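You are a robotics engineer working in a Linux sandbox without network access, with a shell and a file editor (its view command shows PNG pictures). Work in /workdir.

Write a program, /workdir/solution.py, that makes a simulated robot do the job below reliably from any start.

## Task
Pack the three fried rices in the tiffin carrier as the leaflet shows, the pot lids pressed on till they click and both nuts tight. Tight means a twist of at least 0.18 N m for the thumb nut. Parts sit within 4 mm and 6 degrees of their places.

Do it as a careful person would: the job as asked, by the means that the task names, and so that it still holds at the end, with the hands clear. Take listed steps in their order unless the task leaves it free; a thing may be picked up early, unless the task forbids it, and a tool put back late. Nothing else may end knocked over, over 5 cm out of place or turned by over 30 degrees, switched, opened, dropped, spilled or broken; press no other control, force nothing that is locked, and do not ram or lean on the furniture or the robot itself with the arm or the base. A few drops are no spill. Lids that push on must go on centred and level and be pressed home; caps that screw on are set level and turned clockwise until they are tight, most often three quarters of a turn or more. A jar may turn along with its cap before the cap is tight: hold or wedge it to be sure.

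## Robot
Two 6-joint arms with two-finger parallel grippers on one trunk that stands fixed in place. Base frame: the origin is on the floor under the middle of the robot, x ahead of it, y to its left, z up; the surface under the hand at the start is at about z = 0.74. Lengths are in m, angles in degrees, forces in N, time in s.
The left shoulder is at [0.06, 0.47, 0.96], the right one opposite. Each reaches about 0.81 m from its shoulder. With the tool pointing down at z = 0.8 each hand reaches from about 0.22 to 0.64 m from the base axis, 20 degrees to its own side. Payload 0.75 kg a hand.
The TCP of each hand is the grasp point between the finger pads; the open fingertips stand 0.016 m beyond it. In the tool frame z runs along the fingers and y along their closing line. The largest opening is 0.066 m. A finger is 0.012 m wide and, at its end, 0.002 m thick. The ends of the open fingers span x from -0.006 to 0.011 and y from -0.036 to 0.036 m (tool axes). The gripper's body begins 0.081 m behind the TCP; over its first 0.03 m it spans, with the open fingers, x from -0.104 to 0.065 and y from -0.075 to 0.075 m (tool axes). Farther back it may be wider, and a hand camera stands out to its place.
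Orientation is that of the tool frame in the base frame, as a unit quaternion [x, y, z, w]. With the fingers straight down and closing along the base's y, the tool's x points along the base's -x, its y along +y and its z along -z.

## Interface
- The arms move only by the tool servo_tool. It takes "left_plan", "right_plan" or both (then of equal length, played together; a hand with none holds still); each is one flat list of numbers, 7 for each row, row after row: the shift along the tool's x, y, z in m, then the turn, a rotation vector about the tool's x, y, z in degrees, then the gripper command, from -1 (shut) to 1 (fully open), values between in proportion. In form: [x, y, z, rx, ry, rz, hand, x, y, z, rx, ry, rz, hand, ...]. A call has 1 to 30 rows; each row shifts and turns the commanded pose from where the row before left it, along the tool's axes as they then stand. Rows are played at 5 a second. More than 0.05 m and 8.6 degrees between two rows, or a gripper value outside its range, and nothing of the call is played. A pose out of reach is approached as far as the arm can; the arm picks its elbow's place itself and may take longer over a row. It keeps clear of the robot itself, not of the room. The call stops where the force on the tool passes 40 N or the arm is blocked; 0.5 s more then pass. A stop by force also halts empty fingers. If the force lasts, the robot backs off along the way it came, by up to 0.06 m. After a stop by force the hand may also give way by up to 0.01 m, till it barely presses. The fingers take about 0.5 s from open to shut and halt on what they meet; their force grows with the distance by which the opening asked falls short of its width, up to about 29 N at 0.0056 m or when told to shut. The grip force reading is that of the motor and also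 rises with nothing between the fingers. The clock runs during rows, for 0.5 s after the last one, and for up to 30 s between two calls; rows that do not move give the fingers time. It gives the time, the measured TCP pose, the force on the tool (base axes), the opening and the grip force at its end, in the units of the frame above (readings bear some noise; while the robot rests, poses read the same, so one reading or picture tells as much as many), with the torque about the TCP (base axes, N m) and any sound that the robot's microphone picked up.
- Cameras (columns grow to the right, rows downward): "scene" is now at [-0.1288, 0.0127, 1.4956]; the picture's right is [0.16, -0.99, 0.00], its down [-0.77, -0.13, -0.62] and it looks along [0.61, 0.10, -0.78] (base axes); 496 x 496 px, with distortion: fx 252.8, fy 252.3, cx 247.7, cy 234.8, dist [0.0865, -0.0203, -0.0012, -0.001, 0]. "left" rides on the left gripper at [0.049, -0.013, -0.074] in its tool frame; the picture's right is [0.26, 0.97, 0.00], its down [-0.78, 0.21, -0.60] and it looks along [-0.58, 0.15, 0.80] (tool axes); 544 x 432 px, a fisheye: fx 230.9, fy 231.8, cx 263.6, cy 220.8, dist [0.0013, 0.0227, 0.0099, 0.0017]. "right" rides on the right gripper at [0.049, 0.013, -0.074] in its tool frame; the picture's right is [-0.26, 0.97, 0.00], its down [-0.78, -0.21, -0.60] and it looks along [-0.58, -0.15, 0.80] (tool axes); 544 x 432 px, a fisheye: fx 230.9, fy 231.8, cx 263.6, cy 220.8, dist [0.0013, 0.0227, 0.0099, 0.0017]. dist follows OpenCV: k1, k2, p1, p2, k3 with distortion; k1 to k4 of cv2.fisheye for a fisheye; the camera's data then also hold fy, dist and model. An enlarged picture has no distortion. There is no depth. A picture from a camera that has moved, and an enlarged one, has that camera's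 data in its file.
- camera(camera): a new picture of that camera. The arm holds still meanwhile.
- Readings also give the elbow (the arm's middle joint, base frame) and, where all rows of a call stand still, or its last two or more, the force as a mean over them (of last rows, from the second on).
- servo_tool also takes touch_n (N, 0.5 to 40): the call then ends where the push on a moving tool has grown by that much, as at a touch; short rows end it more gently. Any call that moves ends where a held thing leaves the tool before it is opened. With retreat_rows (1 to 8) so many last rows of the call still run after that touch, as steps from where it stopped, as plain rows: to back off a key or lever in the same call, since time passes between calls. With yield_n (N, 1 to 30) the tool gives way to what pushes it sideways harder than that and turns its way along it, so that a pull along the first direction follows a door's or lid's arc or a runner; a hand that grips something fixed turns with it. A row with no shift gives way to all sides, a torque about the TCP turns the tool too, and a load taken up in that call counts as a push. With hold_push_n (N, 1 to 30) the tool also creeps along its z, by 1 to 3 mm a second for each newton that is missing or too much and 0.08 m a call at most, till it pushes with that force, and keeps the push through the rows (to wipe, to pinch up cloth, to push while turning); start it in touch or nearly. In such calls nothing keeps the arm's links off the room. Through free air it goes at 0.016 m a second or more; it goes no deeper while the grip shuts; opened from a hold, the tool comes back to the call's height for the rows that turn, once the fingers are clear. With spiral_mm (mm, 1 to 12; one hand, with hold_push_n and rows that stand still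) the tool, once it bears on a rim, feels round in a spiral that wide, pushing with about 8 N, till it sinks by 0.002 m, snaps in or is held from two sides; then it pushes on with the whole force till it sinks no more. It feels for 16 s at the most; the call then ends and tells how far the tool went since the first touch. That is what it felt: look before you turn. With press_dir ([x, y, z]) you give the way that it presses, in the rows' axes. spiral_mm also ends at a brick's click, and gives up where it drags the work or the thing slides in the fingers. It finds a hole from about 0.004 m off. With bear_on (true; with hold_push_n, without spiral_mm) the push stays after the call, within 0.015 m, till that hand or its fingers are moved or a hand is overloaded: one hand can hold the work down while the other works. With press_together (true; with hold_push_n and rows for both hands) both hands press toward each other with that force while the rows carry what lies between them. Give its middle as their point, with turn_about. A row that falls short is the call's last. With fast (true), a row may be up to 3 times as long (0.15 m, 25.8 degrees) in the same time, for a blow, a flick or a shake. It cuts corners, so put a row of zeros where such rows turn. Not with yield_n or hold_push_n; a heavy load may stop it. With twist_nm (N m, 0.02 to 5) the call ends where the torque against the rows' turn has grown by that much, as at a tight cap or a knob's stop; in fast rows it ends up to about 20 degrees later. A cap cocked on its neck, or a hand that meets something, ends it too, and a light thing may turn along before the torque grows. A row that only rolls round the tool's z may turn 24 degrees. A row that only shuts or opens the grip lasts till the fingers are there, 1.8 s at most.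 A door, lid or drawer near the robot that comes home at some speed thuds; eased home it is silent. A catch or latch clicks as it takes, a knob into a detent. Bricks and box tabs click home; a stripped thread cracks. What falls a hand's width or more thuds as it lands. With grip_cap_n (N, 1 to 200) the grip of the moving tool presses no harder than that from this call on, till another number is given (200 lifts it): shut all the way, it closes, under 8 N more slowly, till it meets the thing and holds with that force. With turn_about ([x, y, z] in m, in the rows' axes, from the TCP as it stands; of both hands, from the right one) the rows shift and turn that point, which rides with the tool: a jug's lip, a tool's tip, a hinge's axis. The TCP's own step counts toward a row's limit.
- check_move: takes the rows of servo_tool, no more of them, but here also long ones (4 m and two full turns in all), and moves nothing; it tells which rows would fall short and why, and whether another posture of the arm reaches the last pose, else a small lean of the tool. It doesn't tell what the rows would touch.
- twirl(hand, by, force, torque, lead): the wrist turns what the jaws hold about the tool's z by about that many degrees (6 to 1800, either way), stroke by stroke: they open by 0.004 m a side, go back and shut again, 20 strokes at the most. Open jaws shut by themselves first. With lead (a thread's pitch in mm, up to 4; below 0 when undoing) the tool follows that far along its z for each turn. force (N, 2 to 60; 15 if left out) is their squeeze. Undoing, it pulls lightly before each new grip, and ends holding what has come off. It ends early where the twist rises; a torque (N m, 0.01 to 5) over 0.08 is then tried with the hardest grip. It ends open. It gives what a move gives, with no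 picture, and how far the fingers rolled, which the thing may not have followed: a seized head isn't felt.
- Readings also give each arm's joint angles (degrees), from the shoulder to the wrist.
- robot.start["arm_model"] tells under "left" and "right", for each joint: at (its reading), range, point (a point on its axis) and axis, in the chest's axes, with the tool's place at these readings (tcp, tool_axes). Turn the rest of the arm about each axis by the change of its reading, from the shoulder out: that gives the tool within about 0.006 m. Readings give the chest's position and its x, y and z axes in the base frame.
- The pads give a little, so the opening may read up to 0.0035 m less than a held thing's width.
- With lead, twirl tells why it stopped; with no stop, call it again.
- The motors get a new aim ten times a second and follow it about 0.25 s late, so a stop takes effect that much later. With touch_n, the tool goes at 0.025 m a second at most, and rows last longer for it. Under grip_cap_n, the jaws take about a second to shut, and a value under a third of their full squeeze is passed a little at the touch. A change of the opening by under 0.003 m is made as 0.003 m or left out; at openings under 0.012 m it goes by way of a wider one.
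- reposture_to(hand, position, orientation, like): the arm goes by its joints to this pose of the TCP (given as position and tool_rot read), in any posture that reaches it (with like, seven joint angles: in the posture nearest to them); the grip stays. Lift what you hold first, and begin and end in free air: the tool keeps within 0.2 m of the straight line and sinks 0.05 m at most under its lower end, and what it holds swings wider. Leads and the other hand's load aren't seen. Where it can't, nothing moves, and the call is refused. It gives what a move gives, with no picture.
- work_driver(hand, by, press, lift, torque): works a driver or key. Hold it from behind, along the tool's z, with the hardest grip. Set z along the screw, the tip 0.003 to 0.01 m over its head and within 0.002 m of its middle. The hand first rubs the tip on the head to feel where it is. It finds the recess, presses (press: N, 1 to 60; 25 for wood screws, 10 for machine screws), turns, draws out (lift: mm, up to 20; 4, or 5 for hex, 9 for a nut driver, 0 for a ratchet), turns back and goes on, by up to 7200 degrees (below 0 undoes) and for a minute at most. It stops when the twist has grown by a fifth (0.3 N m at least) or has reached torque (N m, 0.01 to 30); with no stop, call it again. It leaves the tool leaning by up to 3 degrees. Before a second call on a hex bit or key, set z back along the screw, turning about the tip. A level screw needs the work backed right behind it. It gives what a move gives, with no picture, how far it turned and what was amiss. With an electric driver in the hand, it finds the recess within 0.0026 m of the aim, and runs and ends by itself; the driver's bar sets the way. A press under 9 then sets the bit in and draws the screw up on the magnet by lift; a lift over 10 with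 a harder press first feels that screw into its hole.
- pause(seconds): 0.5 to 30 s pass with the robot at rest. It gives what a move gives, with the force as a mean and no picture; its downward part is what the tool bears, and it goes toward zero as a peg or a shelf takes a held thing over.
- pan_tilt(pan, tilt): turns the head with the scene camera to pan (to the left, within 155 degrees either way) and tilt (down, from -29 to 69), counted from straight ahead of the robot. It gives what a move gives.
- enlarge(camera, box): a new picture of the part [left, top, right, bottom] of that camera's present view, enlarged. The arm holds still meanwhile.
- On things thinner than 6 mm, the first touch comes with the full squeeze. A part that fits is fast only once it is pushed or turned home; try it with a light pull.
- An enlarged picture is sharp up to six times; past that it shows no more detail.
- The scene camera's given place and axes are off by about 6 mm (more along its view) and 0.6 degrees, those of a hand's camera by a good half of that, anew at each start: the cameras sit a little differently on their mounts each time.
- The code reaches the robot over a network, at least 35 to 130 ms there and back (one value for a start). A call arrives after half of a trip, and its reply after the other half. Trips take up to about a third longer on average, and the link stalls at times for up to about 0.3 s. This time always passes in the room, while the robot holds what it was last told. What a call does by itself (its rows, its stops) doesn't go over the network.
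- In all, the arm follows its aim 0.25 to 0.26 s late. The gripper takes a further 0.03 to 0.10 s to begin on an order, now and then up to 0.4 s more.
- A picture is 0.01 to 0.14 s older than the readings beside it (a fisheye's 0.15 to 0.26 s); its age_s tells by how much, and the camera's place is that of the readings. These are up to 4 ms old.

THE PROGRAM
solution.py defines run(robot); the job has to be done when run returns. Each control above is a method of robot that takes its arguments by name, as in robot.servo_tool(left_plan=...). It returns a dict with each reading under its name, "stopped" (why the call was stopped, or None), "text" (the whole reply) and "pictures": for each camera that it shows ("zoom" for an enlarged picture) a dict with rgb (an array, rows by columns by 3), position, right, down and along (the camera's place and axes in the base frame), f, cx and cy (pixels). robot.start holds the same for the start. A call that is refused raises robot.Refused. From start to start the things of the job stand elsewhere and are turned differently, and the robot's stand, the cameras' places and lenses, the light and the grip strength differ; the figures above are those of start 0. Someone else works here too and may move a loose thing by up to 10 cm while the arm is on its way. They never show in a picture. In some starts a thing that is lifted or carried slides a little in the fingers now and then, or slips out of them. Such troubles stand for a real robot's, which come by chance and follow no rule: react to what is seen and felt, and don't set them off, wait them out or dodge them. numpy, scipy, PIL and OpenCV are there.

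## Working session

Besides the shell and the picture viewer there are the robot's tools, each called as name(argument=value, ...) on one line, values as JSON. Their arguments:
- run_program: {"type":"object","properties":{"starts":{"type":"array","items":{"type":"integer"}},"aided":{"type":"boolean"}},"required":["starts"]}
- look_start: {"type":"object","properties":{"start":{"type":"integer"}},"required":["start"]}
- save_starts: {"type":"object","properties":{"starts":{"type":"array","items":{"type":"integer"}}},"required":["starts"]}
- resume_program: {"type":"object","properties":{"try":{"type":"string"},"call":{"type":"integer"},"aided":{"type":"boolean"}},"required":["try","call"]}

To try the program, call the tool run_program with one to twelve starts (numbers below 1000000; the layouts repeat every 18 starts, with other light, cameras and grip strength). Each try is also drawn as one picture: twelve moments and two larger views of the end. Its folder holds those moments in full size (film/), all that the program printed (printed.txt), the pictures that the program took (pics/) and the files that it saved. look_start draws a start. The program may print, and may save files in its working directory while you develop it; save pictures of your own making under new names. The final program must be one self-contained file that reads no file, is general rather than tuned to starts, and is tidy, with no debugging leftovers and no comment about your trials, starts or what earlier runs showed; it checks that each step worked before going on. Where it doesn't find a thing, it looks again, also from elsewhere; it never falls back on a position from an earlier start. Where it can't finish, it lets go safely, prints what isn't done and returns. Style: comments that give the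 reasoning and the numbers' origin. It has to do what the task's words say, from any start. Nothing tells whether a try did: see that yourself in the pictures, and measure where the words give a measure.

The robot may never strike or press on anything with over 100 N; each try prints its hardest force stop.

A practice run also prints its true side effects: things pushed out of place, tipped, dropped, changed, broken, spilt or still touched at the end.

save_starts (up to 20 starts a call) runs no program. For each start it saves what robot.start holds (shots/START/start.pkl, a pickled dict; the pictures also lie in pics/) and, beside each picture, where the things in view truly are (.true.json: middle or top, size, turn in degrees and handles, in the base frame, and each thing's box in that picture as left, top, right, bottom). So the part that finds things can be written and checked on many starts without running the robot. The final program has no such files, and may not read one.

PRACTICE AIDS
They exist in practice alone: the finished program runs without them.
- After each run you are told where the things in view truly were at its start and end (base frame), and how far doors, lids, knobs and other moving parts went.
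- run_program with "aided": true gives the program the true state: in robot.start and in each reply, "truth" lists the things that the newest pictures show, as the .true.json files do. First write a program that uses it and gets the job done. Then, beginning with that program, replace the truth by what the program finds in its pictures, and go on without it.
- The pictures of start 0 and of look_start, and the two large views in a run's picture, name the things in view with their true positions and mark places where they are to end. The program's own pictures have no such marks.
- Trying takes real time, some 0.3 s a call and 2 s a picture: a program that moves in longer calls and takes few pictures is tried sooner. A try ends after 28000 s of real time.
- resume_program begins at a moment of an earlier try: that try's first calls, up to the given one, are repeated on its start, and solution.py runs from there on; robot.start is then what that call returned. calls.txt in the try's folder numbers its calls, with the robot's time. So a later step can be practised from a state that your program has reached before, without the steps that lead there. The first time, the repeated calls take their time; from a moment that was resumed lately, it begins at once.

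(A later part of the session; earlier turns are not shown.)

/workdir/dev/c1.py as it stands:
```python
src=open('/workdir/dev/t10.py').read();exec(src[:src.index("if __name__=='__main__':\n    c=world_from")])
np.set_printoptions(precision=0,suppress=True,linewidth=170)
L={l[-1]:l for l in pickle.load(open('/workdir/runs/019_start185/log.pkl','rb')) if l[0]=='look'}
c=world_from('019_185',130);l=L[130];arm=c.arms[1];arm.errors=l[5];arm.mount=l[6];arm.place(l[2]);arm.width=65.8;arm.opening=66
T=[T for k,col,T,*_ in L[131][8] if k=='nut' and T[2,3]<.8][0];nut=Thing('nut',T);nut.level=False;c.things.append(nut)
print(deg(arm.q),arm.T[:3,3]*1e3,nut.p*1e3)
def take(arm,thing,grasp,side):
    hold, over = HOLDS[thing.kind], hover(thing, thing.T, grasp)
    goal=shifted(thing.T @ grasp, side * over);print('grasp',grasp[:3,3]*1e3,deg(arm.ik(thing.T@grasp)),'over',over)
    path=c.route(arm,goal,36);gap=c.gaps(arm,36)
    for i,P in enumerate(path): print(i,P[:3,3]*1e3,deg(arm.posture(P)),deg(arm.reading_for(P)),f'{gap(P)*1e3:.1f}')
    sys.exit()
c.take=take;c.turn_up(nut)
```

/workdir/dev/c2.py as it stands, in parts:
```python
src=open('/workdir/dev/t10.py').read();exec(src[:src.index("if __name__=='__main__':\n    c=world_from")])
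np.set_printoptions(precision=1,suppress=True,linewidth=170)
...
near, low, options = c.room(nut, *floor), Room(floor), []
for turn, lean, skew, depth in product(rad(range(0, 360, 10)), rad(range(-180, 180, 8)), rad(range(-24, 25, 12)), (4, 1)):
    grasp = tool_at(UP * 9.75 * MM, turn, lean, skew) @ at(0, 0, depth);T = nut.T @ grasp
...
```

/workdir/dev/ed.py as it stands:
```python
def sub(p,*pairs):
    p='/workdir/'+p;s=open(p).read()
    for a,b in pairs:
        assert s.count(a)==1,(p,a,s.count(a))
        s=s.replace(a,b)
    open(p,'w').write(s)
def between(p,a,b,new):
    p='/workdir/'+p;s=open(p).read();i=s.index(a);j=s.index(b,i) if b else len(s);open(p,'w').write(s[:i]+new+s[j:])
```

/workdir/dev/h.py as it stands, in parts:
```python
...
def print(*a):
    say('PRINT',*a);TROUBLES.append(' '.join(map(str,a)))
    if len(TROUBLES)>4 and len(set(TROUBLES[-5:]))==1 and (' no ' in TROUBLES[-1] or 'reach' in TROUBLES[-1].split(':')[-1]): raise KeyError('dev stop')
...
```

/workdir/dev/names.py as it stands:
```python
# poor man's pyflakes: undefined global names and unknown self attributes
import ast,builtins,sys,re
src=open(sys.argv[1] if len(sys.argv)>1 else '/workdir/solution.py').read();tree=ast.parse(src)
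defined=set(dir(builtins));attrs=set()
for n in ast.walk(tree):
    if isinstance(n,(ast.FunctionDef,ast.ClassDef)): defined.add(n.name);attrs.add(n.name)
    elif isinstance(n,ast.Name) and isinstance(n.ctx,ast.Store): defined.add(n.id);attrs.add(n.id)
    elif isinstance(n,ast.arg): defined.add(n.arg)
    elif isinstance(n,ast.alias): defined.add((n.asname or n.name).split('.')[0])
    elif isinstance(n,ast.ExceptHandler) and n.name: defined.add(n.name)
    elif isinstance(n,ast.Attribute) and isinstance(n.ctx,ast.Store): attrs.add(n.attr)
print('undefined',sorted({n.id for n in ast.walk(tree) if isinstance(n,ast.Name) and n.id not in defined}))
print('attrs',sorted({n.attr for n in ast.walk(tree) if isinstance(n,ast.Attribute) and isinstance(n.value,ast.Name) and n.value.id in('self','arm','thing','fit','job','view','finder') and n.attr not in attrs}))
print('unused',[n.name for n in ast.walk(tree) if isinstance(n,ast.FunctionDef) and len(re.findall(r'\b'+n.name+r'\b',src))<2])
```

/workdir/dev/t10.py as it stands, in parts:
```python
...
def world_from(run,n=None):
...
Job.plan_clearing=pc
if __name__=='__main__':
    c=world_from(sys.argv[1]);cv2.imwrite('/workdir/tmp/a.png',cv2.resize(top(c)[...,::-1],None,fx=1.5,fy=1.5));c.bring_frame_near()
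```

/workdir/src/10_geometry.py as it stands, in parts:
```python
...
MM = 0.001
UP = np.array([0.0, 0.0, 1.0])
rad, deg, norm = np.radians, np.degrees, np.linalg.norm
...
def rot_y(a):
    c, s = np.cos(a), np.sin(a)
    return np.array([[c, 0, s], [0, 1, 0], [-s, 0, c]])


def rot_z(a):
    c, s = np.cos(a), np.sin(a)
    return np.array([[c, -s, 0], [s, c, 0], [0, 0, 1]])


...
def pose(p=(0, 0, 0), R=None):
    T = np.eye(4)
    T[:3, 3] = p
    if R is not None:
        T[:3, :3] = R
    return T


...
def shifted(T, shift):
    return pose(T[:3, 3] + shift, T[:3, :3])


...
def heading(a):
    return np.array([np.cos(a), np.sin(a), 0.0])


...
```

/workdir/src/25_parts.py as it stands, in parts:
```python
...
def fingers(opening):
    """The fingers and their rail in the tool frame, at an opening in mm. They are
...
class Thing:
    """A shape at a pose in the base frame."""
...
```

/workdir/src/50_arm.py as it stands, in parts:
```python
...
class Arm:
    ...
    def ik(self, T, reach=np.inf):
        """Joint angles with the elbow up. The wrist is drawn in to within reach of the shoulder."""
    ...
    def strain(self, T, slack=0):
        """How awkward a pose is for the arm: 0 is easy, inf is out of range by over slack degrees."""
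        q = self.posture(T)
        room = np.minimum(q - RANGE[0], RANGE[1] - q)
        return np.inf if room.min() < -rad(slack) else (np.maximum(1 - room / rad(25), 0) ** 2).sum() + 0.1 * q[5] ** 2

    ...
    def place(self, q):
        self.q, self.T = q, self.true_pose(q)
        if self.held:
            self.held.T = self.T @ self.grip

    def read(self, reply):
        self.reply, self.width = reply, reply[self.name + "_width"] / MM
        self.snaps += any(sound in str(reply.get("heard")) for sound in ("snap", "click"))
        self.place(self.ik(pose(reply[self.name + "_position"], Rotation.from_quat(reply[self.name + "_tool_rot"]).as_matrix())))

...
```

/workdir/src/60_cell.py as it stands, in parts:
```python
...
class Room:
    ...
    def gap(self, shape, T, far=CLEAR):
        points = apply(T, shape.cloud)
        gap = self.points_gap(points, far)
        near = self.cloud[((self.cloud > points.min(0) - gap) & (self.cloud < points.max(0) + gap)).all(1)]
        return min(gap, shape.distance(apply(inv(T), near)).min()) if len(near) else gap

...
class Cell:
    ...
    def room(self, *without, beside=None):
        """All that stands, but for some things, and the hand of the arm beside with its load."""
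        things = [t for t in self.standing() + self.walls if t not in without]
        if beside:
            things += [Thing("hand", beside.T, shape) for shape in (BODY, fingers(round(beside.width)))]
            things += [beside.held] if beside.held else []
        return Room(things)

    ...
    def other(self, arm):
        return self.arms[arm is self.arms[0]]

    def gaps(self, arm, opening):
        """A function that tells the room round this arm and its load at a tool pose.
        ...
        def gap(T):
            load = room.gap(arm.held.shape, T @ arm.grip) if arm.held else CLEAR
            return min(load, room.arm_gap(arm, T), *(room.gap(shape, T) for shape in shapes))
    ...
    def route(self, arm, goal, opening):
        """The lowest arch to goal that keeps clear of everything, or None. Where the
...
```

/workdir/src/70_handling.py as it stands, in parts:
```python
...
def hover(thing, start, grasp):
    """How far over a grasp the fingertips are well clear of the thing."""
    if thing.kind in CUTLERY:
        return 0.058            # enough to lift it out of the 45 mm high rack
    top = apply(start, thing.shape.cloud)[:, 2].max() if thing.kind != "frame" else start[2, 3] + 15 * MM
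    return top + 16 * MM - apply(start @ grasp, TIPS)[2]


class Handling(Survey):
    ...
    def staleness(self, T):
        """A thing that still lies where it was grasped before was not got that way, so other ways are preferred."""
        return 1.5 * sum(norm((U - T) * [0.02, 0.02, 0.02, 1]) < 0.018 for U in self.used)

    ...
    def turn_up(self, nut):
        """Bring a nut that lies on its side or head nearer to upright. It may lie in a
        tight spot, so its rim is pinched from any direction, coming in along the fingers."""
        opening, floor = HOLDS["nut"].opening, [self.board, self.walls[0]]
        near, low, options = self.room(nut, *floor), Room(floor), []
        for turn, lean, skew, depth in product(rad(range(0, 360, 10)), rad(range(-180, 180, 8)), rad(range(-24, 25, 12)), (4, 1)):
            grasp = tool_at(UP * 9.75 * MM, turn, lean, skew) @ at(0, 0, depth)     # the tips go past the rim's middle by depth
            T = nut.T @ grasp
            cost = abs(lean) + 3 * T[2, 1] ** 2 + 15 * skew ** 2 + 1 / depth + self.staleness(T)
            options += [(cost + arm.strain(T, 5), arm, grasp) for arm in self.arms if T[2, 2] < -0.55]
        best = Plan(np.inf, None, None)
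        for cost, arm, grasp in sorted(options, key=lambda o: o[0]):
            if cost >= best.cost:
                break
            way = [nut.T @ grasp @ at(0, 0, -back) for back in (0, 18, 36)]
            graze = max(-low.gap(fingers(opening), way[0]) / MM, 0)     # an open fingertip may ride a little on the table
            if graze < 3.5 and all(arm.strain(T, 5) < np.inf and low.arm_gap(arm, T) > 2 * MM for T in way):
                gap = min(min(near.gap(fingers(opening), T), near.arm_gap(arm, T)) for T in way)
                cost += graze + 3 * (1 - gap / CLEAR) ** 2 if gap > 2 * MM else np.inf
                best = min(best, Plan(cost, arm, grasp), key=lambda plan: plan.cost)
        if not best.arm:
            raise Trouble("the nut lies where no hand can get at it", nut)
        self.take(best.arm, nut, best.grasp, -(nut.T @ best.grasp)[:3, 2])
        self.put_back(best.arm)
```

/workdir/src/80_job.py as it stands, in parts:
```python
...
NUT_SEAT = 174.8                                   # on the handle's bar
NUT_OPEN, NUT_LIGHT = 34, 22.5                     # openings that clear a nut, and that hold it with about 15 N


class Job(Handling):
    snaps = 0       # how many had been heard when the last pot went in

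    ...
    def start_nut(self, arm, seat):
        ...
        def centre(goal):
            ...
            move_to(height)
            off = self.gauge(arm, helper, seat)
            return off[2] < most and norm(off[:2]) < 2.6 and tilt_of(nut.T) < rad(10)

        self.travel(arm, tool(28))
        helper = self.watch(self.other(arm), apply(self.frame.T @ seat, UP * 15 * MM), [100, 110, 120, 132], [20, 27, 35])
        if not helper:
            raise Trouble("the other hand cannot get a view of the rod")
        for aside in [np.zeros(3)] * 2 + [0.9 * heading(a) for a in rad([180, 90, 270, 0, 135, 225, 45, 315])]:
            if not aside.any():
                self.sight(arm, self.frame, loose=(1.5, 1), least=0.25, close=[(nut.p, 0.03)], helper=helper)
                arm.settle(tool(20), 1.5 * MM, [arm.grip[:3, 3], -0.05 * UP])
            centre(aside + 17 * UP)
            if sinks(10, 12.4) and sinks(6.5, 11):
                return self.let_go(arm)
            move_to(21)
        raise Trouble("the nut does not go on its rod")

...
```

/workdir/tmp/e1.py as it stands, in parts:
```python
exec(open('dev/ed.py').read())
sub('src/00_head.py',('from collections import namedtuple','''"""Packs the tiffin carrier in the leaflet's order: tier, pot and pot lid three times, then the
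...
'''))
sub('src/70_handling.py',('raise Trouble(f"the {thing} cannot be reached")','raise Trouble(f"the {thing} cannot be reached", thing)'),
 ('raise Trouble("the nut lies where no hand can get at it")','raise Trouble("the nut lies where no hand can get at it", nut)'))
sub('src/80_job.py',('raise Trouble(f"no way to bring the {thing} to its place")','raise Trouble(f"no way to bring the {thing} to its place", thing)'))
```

```bash
cd /workdir && cat > /tmp/e2.py <<'EOF'
exec(open('dev/ed.py').read())
sub('src/80_job.py',
('''NUT_OPEN, NUT_LIGHT = 34, 22.5                     # openings that clear a nut, and that hold it with about 15 N
''','''NUT_OPEN, NUT_LIGHT = 34, 22.5                     # openings that clear a nut, and that hold it with about 15 N
GAUGE_ZERO = np.array([-0.4, -0.3, 0])             # what the gauge reads, on average, for a nut that is on its rod
# Where a nut is offered to its rod, one place after the other. The gauge is less sure in y than in x.
OFFERS = [(0, 0), (0, 0), (0, -1), (0, 1), (-0.7, 0), (0.7, 0), (-0.5, -1.7), (0.5, 1.7), (-0.5, 1.7), (0.5, -1.7)]
'''),
('''        for aside in [np.zeros(3)] * 2 + [0.9 * heading(a) for a in rad([180, 90, 270, 0, 135, 225, 45, 315])]:
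            if not aside.any():
''','''        for aside in OFFERS:
            if not any(aside):
'''),
('''            centre(aside + 17 * UP)
''','''            centre(GAUGE_ZERO + [*aside, 17])
'''))
EOF
python /tmp/e2.py; sed -i 's/rad(range(0, 360, 10)), rad(range(-180, 180, 8)), rad(range(-24, 25, 12))/rad(range(0, 360, 5)), rad(range(-180, 180, 6)), rad(range(-42, 43, 6))/' dev/c2.py; time python dev/c2.py | head -70
```

```text
122 [ 631.4 -300.7  751.4] [81.2  4.2 58.2] 123 [ 633.4 -300.1  752.1] [78.4 -2.9 62. ] board [456.4  31.8 749. ] seat [  62.8 -470.4  962.3] 0.7399680263500181
cost turn lean skew depth graze low near tz ty q... strain 118
[  2.2  35.   60.    6.    4.    1.2  20.   -3.4 -85.1  51.    5.9  66.2  42.1  33.2  73.  -21.2   1.7]
[  2.9 215.  -60.  -12.    4.    1.9  20.   -3.3 -82.3 -56.3   4.9  65.3  45.4  36.5  72.7 161.    3. ]
[  3.   60.   78.   -6.    4.    6.   -1.9  -0.9 -54.8  63.1  -0.5  66.1  55.8  63.2  68.7 -66.    1.5]
[  3.   35.   60.    6.    1.   -1.3  20.   -3.4 -85.1  51.    5.7  65.9  42.3  33.2  73.3 -21.2   1.7]
[  3.2 235.  -72.   -6.    4.    5.2   1.5  -3.8 -61.5 -71.3   0.2  66.8  51.7  56.1  71.6 132.5   2. ]
[  3.7 215.  -60.  -12.    1.   -0.6  20.   -3.1 -82.3 -56.3   4.7  65.   45.5  36.4  72.9 161.    2.9]
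[  3.7 210.  -60.  -18.    4.    1.4  20.   -3.2 -83.4 -55.2   5.3  63.5  48.6  36.   69.8 168.3   3.4]
[  3.7  60.   78.   -6.    1.    4.9  -0.2  -0.8 -54.8  63.1  -0.8  65.8  56.   63.1  68.9 -66.1   1.5]
[  3.9 215.  -60.  -18.    4.    2.4  20.    3.3 -79.3 -60.9   4.   66.3  44.5  39.4  73.9 164.5   3.4]
[  3.9 235.  -72.   -6.    1.    3.4   3.3  -3.2 -61.5 -71.3  -0.   66.6  51.8  56.   71.9 132.4   2. ]
[  4.   35.   66.   18.    4.    2.9  18.   -1.4 -78.6  60.9   4.   62.2  53.4  42.5  64.7 -19.4   1. ]
[  4.1  55.   78.    6.    1.    3.9   0.3  -3.2 -57.6  71.3  -0.3  64.1  58.5  62.2  66.2 -53.3   1.3]
[  4.2  40.   66.   18.    4.    3.8  19.6   0.7 -74.1  66.4   2.8  65.2  49.2  45.7  69.3 -22.8   1.4]
[  4.4 210.  -60.  -18.    1.   -1.1  20.   -3.2 -83.4 -55.2   5.1  63.2  48.7  35.9  70.  168.3   3.3]
[  4.6 215.  -60.  -18.    1.    0.1  20.    3.4 -79.3 -60.9   3.9  66.1  44.6  39.3  74.2 164.5   3.3]
[  4.7  35.   66.   18.    1.    0.5  20.   -1.5 -78.6  60.9   3.8  61.8  53.6  42.4  64.9 -19.5   1. ]
[  4.8  55.   78.   12.    1.    4.5  -2.9  -1.5 -56.   76.2  -0.6  65.   57.3  62.9  67.5 -47.7   1.3]
[  5.   40.   66.   18.    1.    1.5  20.    0.6 -74.1  66.4   2.6  64.9  49.4  45.7  69.5 -22.8   1.3]
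[  5.   30.   60.   24.    4.    2.2  20.   -2.9 -80.4  59.4   4.3  66.2  44.3  38.7  72.1  -7.3   1.6]
[  5.1  30.   66.   24.    4.    2.3  16.5  -2.9 -80.3  59.4   4.6  60.2  56.7  41.6  61.1 -12.    0.9]
[  5.3  35.   66.   24.    4.    3.2  17.8   0.5 -75.9  64.9   3.3  62.9  53.1  45.1  65.5 -15.9   1.1]
[  5.3 215.  -66.  -24.    4.    3.2  20.   -1.3 -75.9 -64.9   3.4  61.3  56.6  45.7  64.2 162.7   2.6]
[  5.5  40.   66.   24.    4.    4.1  19.7   8.  -71.1  70.2   2.1  66.1  48.5  48.1  70.5 -18.8   1.5]
[  5.5 220.  -66.  -24.    4.    4.   20.    1.1 -71.1 -70.2   2.1  64.3  52.4  48.7  69.1 159.5   2.6]
[  5.5  65.   78.  -24.    1.    5.7  -2.5  -0.7 -52.4  43.   -1.1  66.1  56.3  64.8  69.5 -86.    1.6]
[  5.7  30.   60.   24.    1.   -0.2  20.   -2.9 -80.4  59.4   4.2  65.9  44.5  38.6  72.3  -7.3   1.5]
[  5.8  45.   72.   24.    4.    5.2  10.6  -1.7 -65.2  75.    1.1  64.1  55.3  55.3  66.2 -27.4   1.2]
[  5.8  30.   66.   24.    1.   -0.1  19.5  -2.9 -80.3  59.4   4.4  59.9  57.   41.5  61.3 -12.1   0.8]
[  5.9 215.  -60.  -24.    1.    0.9  20.    8.4 -76.  -64.9   3.   66.9  44.3  42.3  75.  168.    3.8]
[  6.   35.   66.   24.    1.    1.   20.    2.4 -75.9  64.9   3.1  62.6  53.3  45.   65.7 -15.9   1.1]
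[  6.  215.  -66.  -24.    1.    0.9  20.   -1.3 -75.9 -64.9   3.2  60.9  56.8  45.6  64.4 162.6   2.5]
[  6.3  40.   66.   24.    1.    1.9  20.    8.  -71.1  70.2   1.9  65.8  48.7  48.   70.7 -18.9   1.4]
[  6.3 220.  -66.  -24.    1.    1.9  20.    1.1 -71.1 -70.2   1.9  64.   52.6  48.6  69.3 159.5   2.6]
[  6.6  45.   72.   24.    1.    3.2  12.5  -1.6 -65.2  75.    0.8  63.8  55.6  55.2  66.4 -27.4   1.2]
[  6.6  30.   60.   30.    4.    3.1  20.   -3.  -77.2  63.    3.5  66.6  45.   41.9  72.1  -4.4   1.6]
[  6.7  30.   66.   30.    4.    2.7  15.9  -3.1 -77.7  63.    3.9  60.6  57.1  44.5  61.4  -9.    0.9]
[  6.7 210.  -66.  -30.    4.    2.7  20.   -1.  -77.7 -63.    4.   59.1  60.3  45.2  60.1 169.7   3.1]
[  6.9  35.   66.   30.    4.    3.7  17.5   0.6 -73.1  68.2   2.6  63.5  53.2  47.8  66.1 -12.5   1.1]
[  6.9 215.  -66.  -30.    4.    3.7  20.    3.7 -73.1 -68.2   2.7  61.8  56.7  48.4  64.8 166.1   2.9]
[  7.   35.   72.   30.    4.    3.8  12.   -2.3 -72.9  68.2   3.   58.7  63.5  51.9  56.6 -17.8   0.8]
[  7.1  40.   66.   30.    4.    4.5  16.4   8.4 -68.1  73.2   1.5  66.9  48.2  50.6  71.3 -15.    1.5]
[  7.1 220.  -66.  -30.    4.    4.5  16.7   7.2 -68.1 -73.2   1.5  65.   52.2  51.2  69.9 163.4   3. ]
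[  7.2  40.   72.   30.    4.    4.6  13.8   1.8 -68.   73.2   1.7  61.5  59.6  54.7  61.7 -20.9   1. ]
[  7.3  30.   60.   30.    1.    0.8  20.   -2.2 -77.2  63.    3.3  66.3  45.2  41.8  72.3  -4.4   1.6]
[  7.4  45.   72.   30.    4.    5.2   8.2   5.5 -62.8  77.8   0.6  64.9  54.9  57.1  67.1 -23.    1.3]
[  7.4 225.  -72.  -30.    4.    5.2   8.   -1.4 -62.8 -77.8   0.6  63.4  58.3  57.8  66.1 155.4   2.2]
[  7.5  30.   66.   30.    1.    0.4  18.9  -3.  -77.7  63.    3.7  60.3  57.4  44.5  61.6  -9.1   0.9]
[  7.5 210.  -66.  -30.    1.    0.4  20.   -0.6 -77.7 -63.    3.8  58.7  60.6  45.1  60.3 169.7   3. ]
[  7.7  35.   66.   30.    1.    1.5  20.    2.7 -73.1  68.2   2.4  63.2  53.4  47.7  66.3 -12.5   1.1]
[  7.7 215.  -66.  -30.    1.    1.5  20.    3.6 -73.1 -68.2   2.5  61.5  56.9  48.3  65.  166.    2.9]
[  7.8  35.   72.   30.    1.    1.7  15.   -1.8 -72.9  68.2   2.8  58.3  63.8  51.8  56.7 -17.9   0.7]
[  7.9  40.   66.   30.    1.    2.4  18.5  10.7 -68.1  73.2   1.3  66.6  48.4  50.5  71.5 -15.    1.5]
[  7.9 220.  -66.  -30.    1.    2.5  18.7   7.2 -68.1 -73.2   1.3  64.7  52.4  51.1  70.2 163.3   2.9]
[  8.   40.   72.   30.    1.    2.5  16.8   2.  -68.   73.2   1.5  61.2  59.9  54.7  61.9 -20.9   0.9]
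[  8.2  45.   72.   30.    1.    3.3  10.1   5.4 -62.8  77.8   0.3  64.6  55.2  57.   67.4 -23.    1.2]
[  8.2 225.  -72.  -30.    1.    3.3   9.9  -1.2 -62.8 -77.8   0.4  63.   58.5  57.7  66.3 155.3   2.2]
[  8.3  70.   66.  -36.    1.    4.8  13.    1.4 -64.2  27.1   0.7  66.8  49.2  53.6  72.3 -88.8   1.7]
[  8.4 230.  -72.  -30.    1.    4.1   1.5   2.1 -57.1 -82.   -0.6  66.8  53.1  59.6  72.  154.    2.5]
[  8.4  70.   72.  -36.    1.    4.4   2.2   2.5 -56.3  27.1  -0.5  67.   52.5  60.4  71.5 -94.5   1.7]
[  8.5  50.   78.   30.    1.    4.4  -0.4  -1.6 -56.6  82.   -0.5  63.5  60.5  64.2  64.7 -31.    1.2]
real	0m31.240s
user	0m31.295s
sys	0m0.133s
```

```bash
cd /workdir && time python dev/c1.py | tail -40; grep -n "TURN_UP" runs/*/log.txt | cut -c1-60
```

```text
[ 37.  45.  56.  -4.  80. 158.] [ 508. -155.  879.] [ 629. -299.  747.]
grasp [-12.  -9.  14.] [  3.  66.  47.  45.  72. 165.] over 0.029510734127730198
0 [ 497. -150.  885.] [ 37.  43.  58.  -0.  80. 153.] [ 38.  43.  58.  -4.  80. 155.] 20.0
1 [ 487. -145.  891.] [ 38.  41.  60.  -0.  80. 150.] [ 39.  41.  60.  -4.  80. 152.] 20.0
2 [ 477. -140.  898.] [ 39.  40.  61.  -1.  80. 147.] [ 40.  40.  61.  -4.  80. 149.] 20.0
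3 [ 467. -135.  904.] [ 40.  38.  63.  -1.  80. 144.] [ 41.  38.  63.  -4.  80. 146.] 20.0
4 [ 456. -130.  910.] [ 41.  37.  64.  -1.  80. 141.] [ 42.  37.  64.  -4.  80. 144.] 20.0
5 [ 433. -150.  910.] [ 41.  30.  75.  -1.  75. 141.] [ 42.  30.  75.  -4.  75. 144.] 20.0
6 [ 410. -170.  910.] [ 41.  24.  85.  -1.  71. 141.] [ 42.  25.  85.  -4.  71. 144.] 20.0
7 [ 387. -191.  910.] [ 41.  19.  94.  -1.  68. 141.] [ 42.  19.  94.  -4.  68. 144.] 20.0
8 [ 364. -211.  910.] [ 41.  14. 102.  -1.  65. 141.] [ 42.  14. 102.  -4.  65. 144.] 20.0
9 [ 371. -219.  910.] [ 38.  15. 101.   2.  67. 142.] [ 40.  15. 100.  -2.  67. 145.] 20.0
10 [ 377. -227.  910.] [ 36.  15.  99.   4.  69. 143.] [ 37.  16.  99.   1.  69. 146.] 20.0
11 [ 384. -236.  910.] [ 33.  16.  99.   7.  70. 144.] [ 34.  16.  98.   3.  70. 146.] 20.0
12 [ 390. -245.  910.] [ 30.  17.  98.   9.  72. 145.] [ 31.  17.  98.   6.  72. 147.] 20.0
13 [ 396. -254.  910.] [ 27.  18.  97.  12.  73. 145.] [ 29.  18.  97.   8.  73. 148.] 20.0
14 [ 402. -263.  910.] [ 25.  18.  97.  14.  74. 146.] [ 26.  18.  97.  11.  73. 149.] 20.0
15 [ 407. -272.  910.] [ 22.  18.  97.  17.  74. 147.] [ 23.  18.  97.  13.  74. 150.] 20.0
16 [ 412. -282.  910.] [ 19.  19.  97.  20.  75. 148.] [ 20.  19.  97.  16.  75. 150.] 20.0
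17 [ 417. -291.  910.] [ 16.  19.  97.  23.  75. 148.] [ 17.  19.  97.  19.  75. 151.] 20.0
18 [ 422. -301.  910.] [ 13.  19.  98.  25.  75. 148.] [ 15.  19.  98.  22.  75. 151.] 20.0
19 [ 426. -311.  910.] [ 10.  19.  99.  28.  75. 149.] [ 12.  19.  99.  25.  75. 151.] 20.0
20 [ 430. -321.  910.] [  8.  19. 100.  31.  75. 149.] [  9.  19. 100.  28.  74. 151.] 20.0
21 [ 434. -331.  910.] [  5.  19. 101.  34.  74. 149.] [  6.  19. 101.  31.  74. 151.] 20.0
22 [ 438. -341.  910.] [  2.  19. 103.  38.  73. 148.] [  3.  19. 102.  34.  73. 151.] 20.0
23 [ 441. -351.  910.] [ -1.  19. 104.  41.  73. 148.] [  0.  19. 104.  37.  72. 151.] 20.0
24 [ 444. -361.  910.] [ -4.  19. 106.  44.  72. 147.] [ -2.  19. 106.  41.  72. 150.] 20.0
25 [ 481. -363.  910.] [ -4.  24.  96.  43.  75. 150.] [ -2.  24.  96.  40.  74. 153.] 20.0
26 [ 517. -366.  910.] [ -4.  31.  86.  43.  78. 153.] [ -2.  30.  86.  39.  78. 156.] 20.0
27 [ 554. -368.  910.] [ -4.  37.  74.  42.  82. 157.] [ -2.  37.  74.  38.  82. 159.] 20.0
28 [ 590. -370.  910.] [ -4.  45.  59.  42.  87. 161.] [ -2.  45.  59.  38.  87. 164.] 19.1
29 [ 627. -372.  910.] [ -4.  57.  37.  42.  95. 168.] [ -2.  56.  37.  38.  94. 171.] 20.0
30 [ 627. -372.  881.] [ -4.  58.  40.  42.  91. 165.] [ -2.  58.  40.  38.  91. 168.] 20.0
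31 [ 627. -372.  852.] [ -4.  60.  42.  42.  89. 163.] [ -2.  60.  42.  38.  88. 165.] 20.0
32 [ 627. -372.  823.] [ -4.  62.  43.  42.  86. 161.] [ -2.  62.  43.  38.  86. 163.] 20.0
33 [ 628. -362.  814.] [ -3.  62.  45.  42.  83. 161.] [ -1.  62.  45.  39.  83. 164.] 18.9
34 [ 630. -351.  804.] [ -2.  62.  47.  43.  80. 162.] [ -0.  62.  47.  40.  79. 164.] 11.7
35 [ 631. -340.  795.] [ -0.  62.  49.  44.  76. 163.] [  1.  62.  49.  40.  76. 165.] 8.1
36 [ 633. -329.  786.] [  1.  62.  50.  45.  73. 164.] [  2.  62.  50.  41.  73. 166.] 7.4
runs/017_start165/log.txt:542:[1173] TURN_UP nut
runs/017_start165/log.txt:578:[1293] TURN_UP nut
runs/017_start58/log.txt:505:[1131] TURN_UP nut
runs/017_start62/log.txt:467:[873] TURN_UP nut
runs/017_start65/log.txt:492:[895] TURN_UP nut
runs/017_start65/log.txt:647:[1350] TURN_UP nut
runs/017_start67/log.txt:667:[1481] TURN_UP nut
runs/017_start77/log.txt:539:[1106] TURN_UP nut
runs/017_start77/log.txt:567:[1157] TURN_UP nut
runs/017_start77/log.txt:592:[1229] TURN_UP nut
runs/017_start77/log.txt:671:[1424] TURN_UP nut
runs/017_start77/log.txt:742:[1732] TURN_UP nut
runs/019_start182/log.txt:578:[1101] TURN_UP nut
runs/019_start183/log.txt:634:[1503] TURN_UP nut
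runs/019_start185/log.txt:567:[1078] TURN_UP nut
runs/019_start185/log.txt:575:[1093] TURN_UP nut
runs/019_start185/log.txt:603:[1183] TURN_UP nut
runs/019_start185/log.txt:628:[1265] TURN_UP nut
runs/019_start185/log.txt:653:[1347] TURN_UP nut
runs/019_start185/log.txt:691:[1422] TURN_UP nut
runs/019_start185/log.txt:802:[1766] TURN_UP nut
runs/019_start185/log.txt:899:[2061] TURN_UP nut
runs/019_start185/log.txt:961:[2198] TURN_UP nut
runs/019_start189/log.txt:455:[764] TURN_UP nut
runs/019_start190/log.txt:492:[876] TURN_UP nut
runs/019_start192/log.txt:434:[799] TURN_UP nut
runs/019_start194/log.txt:472:[774] TURN_UP nut
runs/019_start196/log.txt:859:[1518] TURN_UP nut
real	0m6.263s
user	0m6.401s
sys	0m0.056s
```

```bash
cd /workdir && grep -n "STEP 1[3-9]\|TURN_UP\|PRINT\|GRAB\|PUT_\|LOSE\|find nut" runs/017_start77/log.txt | sed -n '/STEP 1[34]/,$p' | cut -c1-140 | head -70; echo; sed -n 560,660p runs/019_start185/log.txt | cut -c1-170
```

```text
424:[730] STEP 13 the left nut
427:[730] GRAB right nut [ 1.6 -6.1 23.7] [0. 0. 1.]
439:[778] PUT_DOWN right [298.8 170.8 749. ]
447:[792] GRAB left nut [ 2.5  2.5 22. ] [0. 0. 1.]
537:[1106] STEP 14 the right nut
539:[1106] TURN_UP nut
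540:[1106] GRAB right nut [ -7.3 -10.9  17.8] [-0.  -0.7  0.7]
552:[1132] PUT_BACK right
553:[1132] PUT_DOWN right [ 521.6 -297.8  752.7]
561:[1151] LOSE nut
564:[1157]    find nut 0.19 [401.6   0.7 932.5] y1 t0
565:[1157]    find nut 0.54 [ 531.4 -311.2  761.7] y54 t87
567:[1157] TURN_UP nut
568:[1157] GRAB right nut [-6.6  0.  -0.9] [-0.4 -0.6  0.7]
578:[1196] PUT_BACK right
579:[1196] PUT_DOWN right [ 521.8 -327.8  764. ]
586:[1221] LOSE nut
589:[1229]    find nut 0.13 [374.1 -44.1 926.3] y-3 t0
590:[1229]    find nut 0.47 [ 537.1 -340.6  762.2] y135 t91
592:[1229] TURN_UP nut
593:[1229] GRAB right nut [-7.3  0.  19.9] [-0.4  0.4  0.8]
605:[1274] PUT_BACK right
606:[1274] PUT_DOWN right [ 521.8 -327.8  750.8]
613:[1290] LOSE nut
616:[1296]    find nut 0.12 [374.1 -44.1 926.3] y-3 t0
617:[1296]    find nut 0.71 [ 515.  -336.5  749. ] y0 t0
619:[1296] GRAB right nut [-3.   1.8 22. ] [0. 0. 1.]
661:[1414] PRINT the right nut: the nut is not seen on its rod
666:[1424] LOSE nut
667:[1424]    find nut 0.27 [382.7 -45.7 934.3] y-2 t20
668:[1424]    find nut 0.42 [564.3 -59.2 761.7] y172 t87
671:[1424] TURN_UP nut
672:[1424] GRAB right nut [-11.7   4.3  11. ] [-0.4 -0.3  0.9]
677:[1453] PRINT the right nut: the nut is not seen where it was
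682:[1464] LOSE nut
683:[1464]    find nut 0.22 [372.9 -44.  936.7] y-4 t5
684:[1464]    find nut 0.41 [556.7 -59.5 755.9] y54 t52
690:[1522]    find nut 0.21 [392.  -27.6 937.2] y-22 t10
693:[1541]    find nut 0.04 [ 287.2 -392.7  746.2] y147 t49
697:[1564]    find nut 0.50 [391.8 -47.5 929. ] y-4 t9
701:[1564] GRAB right nut [-0.6  0.3 23.1] [0. 0. 1.]
707:[1591] PRINT the right nut: the nut is not seen where it was
712:[1602] LOSE nut
713:[1602]    find nut 0.28 [382.3 -46.1 934.5] y-5 t22
714:[1602]    find nut 0.39 [564.1 -58.4 761.5] y174 t85
720:[1660]    find nut 0.23 [383.6 -59.7 935. ] y14 t26
726:[1707]    find nut 0.45 [390.6 -43.9 928.7] y-4 t6
732:[1722] PRINT the right nut: the nut is not seen on its rod
737:[1732] LOSE nut
738:[1732]    find nut 0.24 [371.3 -43.2 936.7] y-2 t0
739:[1732]    find nut 0.47 [554.2 -60.7 757.2] y49 t59
742:[1732] TURN_UP nut
743:[1732] GRAB right nut [-11.6   0.   14.5] [-0.3 -0.3  0.9]
748:[1758] PRINT the right nut: the nut is not seen where it was
753:[1769] LOSE nut
754:[1769]    find nut 0.22 [378.5 -43.7 928.7] y-3 t0
755:[1769]    find nut 0.40 [565.6 -56.8 761.6] y-174 t86
761:[1825]    find nut 0.21 [397.2 -23.9 936.7] y0 t0
764:[1850]    find nut 0.18 [ 286.5 -252.   745.7] y-175 t47
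768:[1875]    find nut 0.48 [391.  -45.4 928.4] y-4 t4
774:[1890] PRINT the right nut: the nut is not seen on its rod
779:[1900] LOSE nut
780:[1900]    find nut 0.25 [376.6 -42.9 941.3] y1 t12
781:[1900]    find nut 0.31 [562.5 -63.4 761.6] y145 t86
784:[1931]    find nut 0.06 [628.2 160.  740. ] y0 t0
788:[1958]    find nut 0.18 [387.7 -39.4 933.5] y-6 t13
789:[1958]    find nut 0.19 [201.8 -34.5 752.8] y59 t88
792:[1985]    find nut 0.04 [ 316.  -393.2  746.1] y159 t49
796:[2014]    find nut 0.38 [388.4 -48.  928.2] y-3 t3
797:[2014]    find nut 0.24 [272.6 191.3 743.8] y2 t34

[1056]    m l n8 e[-0.4 -0.  -4.1][0.4 0.6 1. ] F[-3.1  3.6 -2.8] w33.5  
[1057]    m l n1 e[-0.7  0.7 -1.4][0.1 0.3 0.4] F[ 1.5 -1.6 -1.2] w33.5  
[1074] TIGHTEN True [0.26, 0.22, 0.21, 0.19, 0.23, 0.15, 0.17, 0.09, 0.1, 0.2, 0.23, 0.28, 0.25, 0.35]
[1075] L121 l sc0.61 d[-0.2  1.4 -0.1][ 0.  -0.1  0.1] | frame 0.68/331 [-0.2  1.4 -0.2] y-0.1 t0.2 | nut 0.51/332 [-1.1  2.8  1.5] y-0.0 t3.5
[1078]    m l n3 e[-0.7  0.9 -0.5][0.1 0.  0.1] F[-3.7  4.6 -3.9] w34.2  
[1078] STEP 14 the right nut
[1078] FETCH nut [  0.  -76.  174.8] 0.032
[1078] TURN_UP nut
[1078] GRAB right nut [ -7.3 -10.9  17.8] [-0.  -0.7  0.7]
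[1078]    q [  2.  67.  45.  47.  72. -15.] lean 70.0
[1087]    m l n24 e[-2.5  0.  -2.7][-1.5 -0.6  0.2] F[0.5 1.  1. ] w34.2  
[1093]    m r n24 e[-4.  -1.3 -9.5][-0.4  1.2 -0. ] F[-12.    0.4   2.2] w35.7  
[1093] L122 r sc0.57 d[-1.4  1.1 -1.1][ 0.   0.4 -0.9] | nut 0.69/171 [-0.8 -1.3 -0.7] y-0.1 t54.4
[1093] PRINT the right nut: the nut lies the other way round
[1093] FETCH nut [  0.  -76.  174.8] 0.032
[1093] TURN_UP nut
[1093] GRAB right nut [-10.6  10.7   6.6] [ 0.  -0.7  0.7]
[1093]    q [  2.  67.  47.  47.  73. 163.] lean 114.0
[1110]    m r n48 e[-1.3 -0.4 -7.1][0.1 0.4 0.2] F[ 9.4  0.2 -0.8] w35.7  
[1110] L123 r sc0.42 d[ 0.3 -0.1  1.5][-0.2 -0.2  0.6] | nut 0.33/426 [ 1.7 -0.2  1.2] y-8.4 t128.3
[1110] L124 r sc0.42 d[-0.5  0.3 -0.7][ 0.1 -0.  -0.1] | nut 0.31/422 [ 1.9 -0.5  1.4] y-4.3 t127.2
[1110] PRINT the right nut: the nut is not seen where it was
[1110] FREE_HANDS
[1113]    m r n3 e[ -3.2  -0.5 -10.8][-0.   1.   0.2] F[-1.7 -0.5 -2. ] w35.7 touch 
[1113] SURVEY nut
[1128]    m r n45 e[-0.9 -1.5  0.8][ 0.4 -1.1 -0.1] F[ 0.4  1.  -0.8] w35.7  
[1128] LOSE nut
[1128]    find nut 0.12 [375.2 -52.3 927.1] y-4 t0
[1128]    find nut 0.14 [ 701.8 -425.7  745.2] y-2 t44
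[1128]    find nut 0.17 [ 703.4 -426.9  744.4] y-1 t41
[1156]    m l n24 e[ 0.7  1.7 -5.6][ 0.6  0.4 -0.1] F[ 4.3 -3.9  0.8] w66.0  
[1156] L125 l sc0.64 d[-2.2 -3.7 -0.9][-0.3 -0.4 -0.3]
[1156]    find nut 0.22 [282.5  47.5 744.9] y178 t43
[1156]    find nut 0.22 [ 388.1 -356.2  751.1] y-91 t18
[1176]    m l n24 e[-1.4  1.2 -2. ][-0.8 -0.5 -0.1] F[2.7 0.  0.6] w66.0  
[1183]    m r n25 e[ 0.4 -2.5 -4.5][-0.7  0.3 -0.1] F[-5.9 -5.4 -0.5] w65.8  
[1183] L126 r sc0.70 d[0.4 0.9 1.2][0.1 0.  0.3]
[1183]    find nut 0.45 [ 628.  -299.3  746.8] y8 t52
[1183]    find nut 0.35 [ 625.6 -294.3  746. ] y23 t27
[1183]    find nut 0.57 [ 628.5 -298.9  746.8] y1 t52
[1183]    find nut 0.17 [ 624.2 -281.1  751.1] y-78 t18
[1183]    cpu 53 missing []
[1183] FETCH nut [  0.  -76.  174.8] 0.032
[1183] TURN_UP nut
[1183] PRINT the right nut: the nut lies where no hand can get at it
[1183] FREE_HANDS
[1201]    m r n3 e[ -1.1  -1.4 -11.6][-1.1  1.   0. ] F[-0.9  0.4 -0.7] w65.8 touch 
[1201] SURVEY nut
[1208]    m r n25 e[-1.   0.8  0.9][ 0.4 -0.4 -0. ] F[ 1.5 -2.3  0.2] w65.8  
[1208] LOSE nut
[1208]    find nut 0.12 [375.2 -52.3 927.1] y-4 t0
[1208]    find nut 0.13 [ 701.7 -425.2  745.2] y-2 t45
[1208]    find nut 0.17 [ 703.7 -426.2  744.2] y17 t41
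[1233]    m l n24 e[ 2.8  1.8 -3.1][ 0.9 -0.   0.3] F[-0.6 -0.4  1.3] w66.0  
[1233] L127 l sc0.65 d[-0.  -0.2  0.3][-0.2 -0.1 -0.1]
[1233]    find nut 0.31 [ 395.6 -382.9  742.1] y-1 t18
[1233]    find nut 0.36 [ 397.4 -382.8  742.1] y-116 t18
[1233]    find nut 0.37 [ 392.  -391.4  742.2] y-0 t19
[1233]    find nut 0.28 [ 396.8 -365.6  751.1] y-71 t19
[1259]    m l n24 e[-0.9  1.7 -0.5][-0.9  0.   0.1] F[ 2.4 -0.3  1.4] w66.0  
[1265]    m r n25 e[ 0.3 -1.3 -3.9][-0.7 -0.  -0.1] F[5.6 4.8 3.1] w65.8  
[1265] L128 r sc0.70 d[-0.1 -0.3  0.4][-0.   0.2  0. ]
[1265]    find nut 0.43 [ 624.8 -295.7  747.8] y-3 t57
[1265]    find nut 0.29 [ 626.  -293.3  747.6] y47 t24
[1265]    find nut 0.44 [ 630.7 -300.1  746.7] y1 t51
[1265]    find nut 0.21 [ 629.2 -301.1  743.5] y31 t31
[1265]    cpu 53 missing []
[1265] FETCH nut [  0.  -76.  174.8] 0.032
[1265] TURN_UP nut
[1265] PRINT the right nut: the nut lies where no hand can get at it
[1265] FREE_HANDS
[1284]    m r n3 e[ -3.   -2.6 -15.1][-1.2  1.4 -0.1] F[ 1.3 -0.1 -1.8] w65.8 touch 
[1284] SURVEY nut
[1290]    m r n25 e[ 0.3 -1.  -0.2][ 0.7 -0.3  0.1] F[ 2.6 -0.8  1.7] w65.8  
[1290] LOSE nut
[1290]    find nut 0.12 [414.9  49.5 933.2] y0 t0
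[1290]    find nut 0.14 [ 701.6 -425.6  745.2] y-1 t45
[1290]    find nut 0.17 [ 703.7 -426.1  744.2] y-18 t40
[1316]    m l n24 e[ 0.4  0.5 -5.2][ 0.9  0.2 -0.2] F[ 2.4 -1.   2. ] w66.0  
[1316] L129 l sc0.66 d[-0.1 -0.1  0.1][-0.   0.   0.1]
[1316]    find nut 0.19 [292.2 118.2 753.9] y-180 t43
[1316]    find nut 0.30 [ 386.8 -384.6  742.2] y-90 t19
[1316]    find nut 0.32 [ 386.7 -382.4  742.2] y-1 t18
[1316]    find nut 0.32 [ 386.6 -382.9  742.1] y-46 t18
[1340]    m l n24 e[-3.6 -1.2 -1.3][-0.7 -0.2 -0. ] F[ 0.5 -0.1 -0.3] w66.0  
[1347]    m r n25 e[-1.  -2.5 -6.7][-0.9  0.4 -0.1] F[ 2.3  0.6 -0.4] w65.8  
[1347] L130 r sc0.71 d[ 0.2  0.2 -0.6][ 0.1  0.  -0. ]
[1347]    find nut 0.36 [ 620.4 -288.1  756.9] y-10 t57
[1347]    find nut 0.36 [ 288.9 -244.7  747.6] y-160 t34
[1347]    find nut 0.44 [ 628.8 -299.2  746.7] y7 t52
[1347]    find nut 0.19 [ 631.8 -301.9  743.6] y29 t32
[1347]    cpu 50 missing []
[1347] FETCH nut [  0.  -76.  174.8] 0.032
[1347] TURN_UP nut
[1347] GRAB right nut [-11.9  -8.9  13.8] [ 0.  -0.7  0.7]
[1347]    q [  3.  66.  47.  45.  72. 165.] lean 63.0
[1370]    STOPPED stopped in row 5 (right hand): the force on the tool passed its limit at 50 N (the readings are from after the stop); the commanded pose is now the meas
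[1370] PRINT the right nut: the right arm: stopped in row 5 (right hand): the force on the tool passed its limit at 50 N (the readings are from after the stop); the comma
[1370] FREE_HANDS
[1372]    m r n3 e[ -2.2  -0.9 -13.9][-0.7  1.8 -0.8] F[ 4.  -1.4 -2.2] w35.7 touch 
[1372] SURVEY None
```

```bash
cd /workdir && cat > /tmp/e3.py <<'EOF'
exec(open('dev/ed.py').read())
sub('src/70_handling.py',
('''product(rad(range(0, 360, 10)), rad(range(-180, 180, 8)), rad(range(-24, 25, 12)), (4, 1)):
''','''product(rad(range(0, 360, 5)), rad(range(-180, 180, 6)), rad(range(-30, 31, 6)), (4, 1)):
'''),
('''            cost = abs(lean) + 3 * T[2, 1] ** 2 + 15 * skew ** 2 + 1 / depth + self.staleness(T)
            options += [(cost + arm.strain(T, 5), arm, grasp) for arm in self.arms if T[2, 2] < -0.55]
''','''            if T[2, 2] < -0.55:
                cost = abs(lean) + 3 * T[2, 1] ** 2 + 15 * skew ** 2 + 1 / depth + self.staleness(T)
                options += [(cost + arm.strain(T, 5), arm, grasp) for arm in self.arms]
'''))
EOF
python /tmp/e3.py; cat > dev/c3.py <<'EOF'
"""turn_up choice on stored worlds"""
src=open('/workdir/dev/t10.py').read();exec(src[:src.index("if __name__=='__main__':\n    c=world_from")])
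import re,time
np.set_printoptions(precision=0,suppress=True,linewidth=170)
for name,n in [('019_185',122),('019_185',126),('019_185',128),('019_185',130)]:
    L={l[-1]:l for l in pickle.load(open(f'/workdir/runs/{name[:4]}start{name[4:]}/log.pkl','rb')) if l[0]=='look'}
    c=world_from(name,n);l=L[n];arm=c.arms[1];arm.errors=l[5];arm.mount=l[6];arm.place(l[2]);arm.width=l[7];arm.opening=l[7]
    nuts=[t for t in c.things if t.kind=='nut' and t.p[2]<.8]
    if not nuts:
        p,y,t={126:([628.5,-298.9,746.8],1,52),128:([630.7,-300.1,746.7],1,51),130:([628.8,-299.2,746.7],7,52)}[n]
        nuts=[Thing('nut',pose(np.array(p)*MM,rot_z(rad(y))@rot_y(rad(t))))];nuts[0].level=False;c.things+=nuts
    nut=nuts[0];t0=time.time()
    class Done(Exception): pass
    def take(arm,thing,grasp,side):
        over=hover(thing, thing.T, grasp);goal=shifted(thing.T @ grasp, side * over);t1=time.time()
        path=c.route(arm,goal,36);gap=c.gaps(arm,36);floor=[c.board,c.walls[0]]
        print(n,'grasp',grasp[:3,3]*1e3,deg(arm.ik(thing.T@grasp)),f'near {c.room(thing,*floor).gap(fingers(36),thing.T@grasp)*1e3:.1f} plan {t1-t0:.0f}s route {time.time()-t1:.0f}s',path and np.array([gap(P)*1e3 for P in path]))
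        raise Done
    c.take=take
    try: c.turn_up(nut)
    except Done: pass
    except Trouble as e: print(n,e)
EOF
python dev/c3.py; python dev/names.py
```

```text
122 grasp [-11. -10.  14.] [  4.  67.  43.  39.  75. 165.] near 7.4 plan 11s route 1s [ 9. 12. 13. 20. 20. 20. 20. 20. 20. 20. 20. 20. 20. 20. 20. 20. 20. 20. 20. 20. 20. 20. 20. 20. 20. 20. 17. 14. 12. 10. 10. 10. 11. 11. 13. 11. 15. 14. 15. 17. 19. 20.
 20. 20. 20. 19. 14.  7.  5.  5.]
126 grasp [-7. -9. 20.] [  4.  67.  43.  41.  73. -16.] near 15.9 plan 11s route 0s [20. 20. 20. 20. 20. 20. 20. 20. 20. 20. 20. 20. 20. 20. 20. 20. 20. 20. 20. 20. 20. 20. 20. 20. 20. 20. 17. 20. 20. 20. 20. 16. 10.  8.]
128 grasp [-7. -9. 20.] [  4.  67.  44.  41.  72. -17.] near 15.8 plan 12s route 0s [20. 20. 20. 20. 20. 20. 20. 20. 20. 20. 20. 20. 20. 20. 20. 20. 20. 20. 20. 20. 20. 20. 20. 20. 20. 20. 19. 17. 20. 20. 20. 20. 17. 11.  8.]
130 grasp [ -8. -10.  18.] [  3.  66.  47.  45.  70. -19.] near 13.7 plan 12s route 0s [20. 20. 20. 20. 20. 20. 20. 20. 20. 20. 20. 20. 20. 20. 20. 20. 20. 20. 20. 20. 20. 20. 20. 20. 20. 20. 18. 13. 12. 20. 20. 20. 18. 14. 10.  5.]
undefined []
attrs []
unused ['truth_world', '__repr__']
```

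```bash
cd /workdir && tail -qn1 runs/019_*/printed.txt | cut -c1-120; (timeout 550 python dev/t5.py 1 4 7 > /tmp/t5a.txt 2>&1 &) ; timeout 550 python dev/t5.py 8 11 13 > /tmp/t5b.txt 2>&1; sleep 20; cat /tmp/t5a.txt /tmp/t5b.txt
```

```text
1 troubles; The carrier is packed. ; real 5776 cpu 333 MB 243
1 troubles; The carrier is packed. ; real 5588 cpu 429 MB 237
2 troubles; The carrier is packed. ; real 6226 cpu 625 MB 255
10 troubles; Not done: the right nut, the first chops ; real 6613 cpu 1619 MB 275
0 troubles; The carrier is packed. ; real 5106 cpu 347 MB 237
1 troubles; The carrier is packed. ; real 6243 cpu 382 MB 244
1 troubles; The carrier is packed. ; real 6115 cpu 384 MB 243
0 troubles; The carrier is packed. ; real 5872 cpu 408 MB 243
1 troubles; The carrier is packed. ; real 5655 cpu 385 MB 240
5 troubles; The carrier is packed. ; real 6820 cpu 438 MB 242
2 troubles; The carrier is packed. ; real 6468 cpu 402 MB 241
0 troubles; The carrier is packed. ; real 5172 cpu 376 MB 233
1 70s t677 S[410.   0.] fraR28 tieL10 potL28 capR10 tieR10 potL45 potL28 capL35 tieL10 potL10 capL10 lidR10 hanR17 nutR10 nutL0 nutR0 stiR35 stiR35 padR28
4 77s t706 hanR17 S[410.  10.] fraL28 tieL10 potL0 capL0 tieR10 potL28 capL35 tieL10 potL10 capL20 lidR20 hanR20 nutR28 nutL0 nutR78 nutR0 stiR45 stiR35 padR35
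7 91s t718 capL10 capR20 S[390.  20.] fraL10 tieL0 potL0 capL0 tieR10 potL0 capL0 tieL0 potL20 capR20 lidR20 hanR20 nutR35 nutL0 nutR35 nutR0 stiR35 stiR35 padR28
8 88s t798 hanR45 lidL20 capL10 S[410.   0.] fraL28 tieL10 potL10 capL28 tieR10 potL28 capL28 tieL10 potL20 capL10 lidL20 hanR20 nutR12 nutR35 nutL0 nutR10 nutR0 stiR35 stiR35 padR55
11 101s t786 lidR0 capL10 capL0 S[410.  10.] fraL10 tieL10 potL0 capL28 tieR10 potL20 potL10 capL28 tieL10 potL10 capL10 lidR20 hanR28 nutR60 nutR45 nutL0 nutR48 nutR0 stiR45 stiR35 padR45
13 66s t770 hanR35 lidL20 capL10 S[400. -10.] fraL28 tieL10 potL28 capL35 tieR10 potL28 capL28 tieL10 potL20 capL10 lidL20 hanR20 nutR20 nutL0 nutR20 nutR0 stiR35 stiR28 padR28
```

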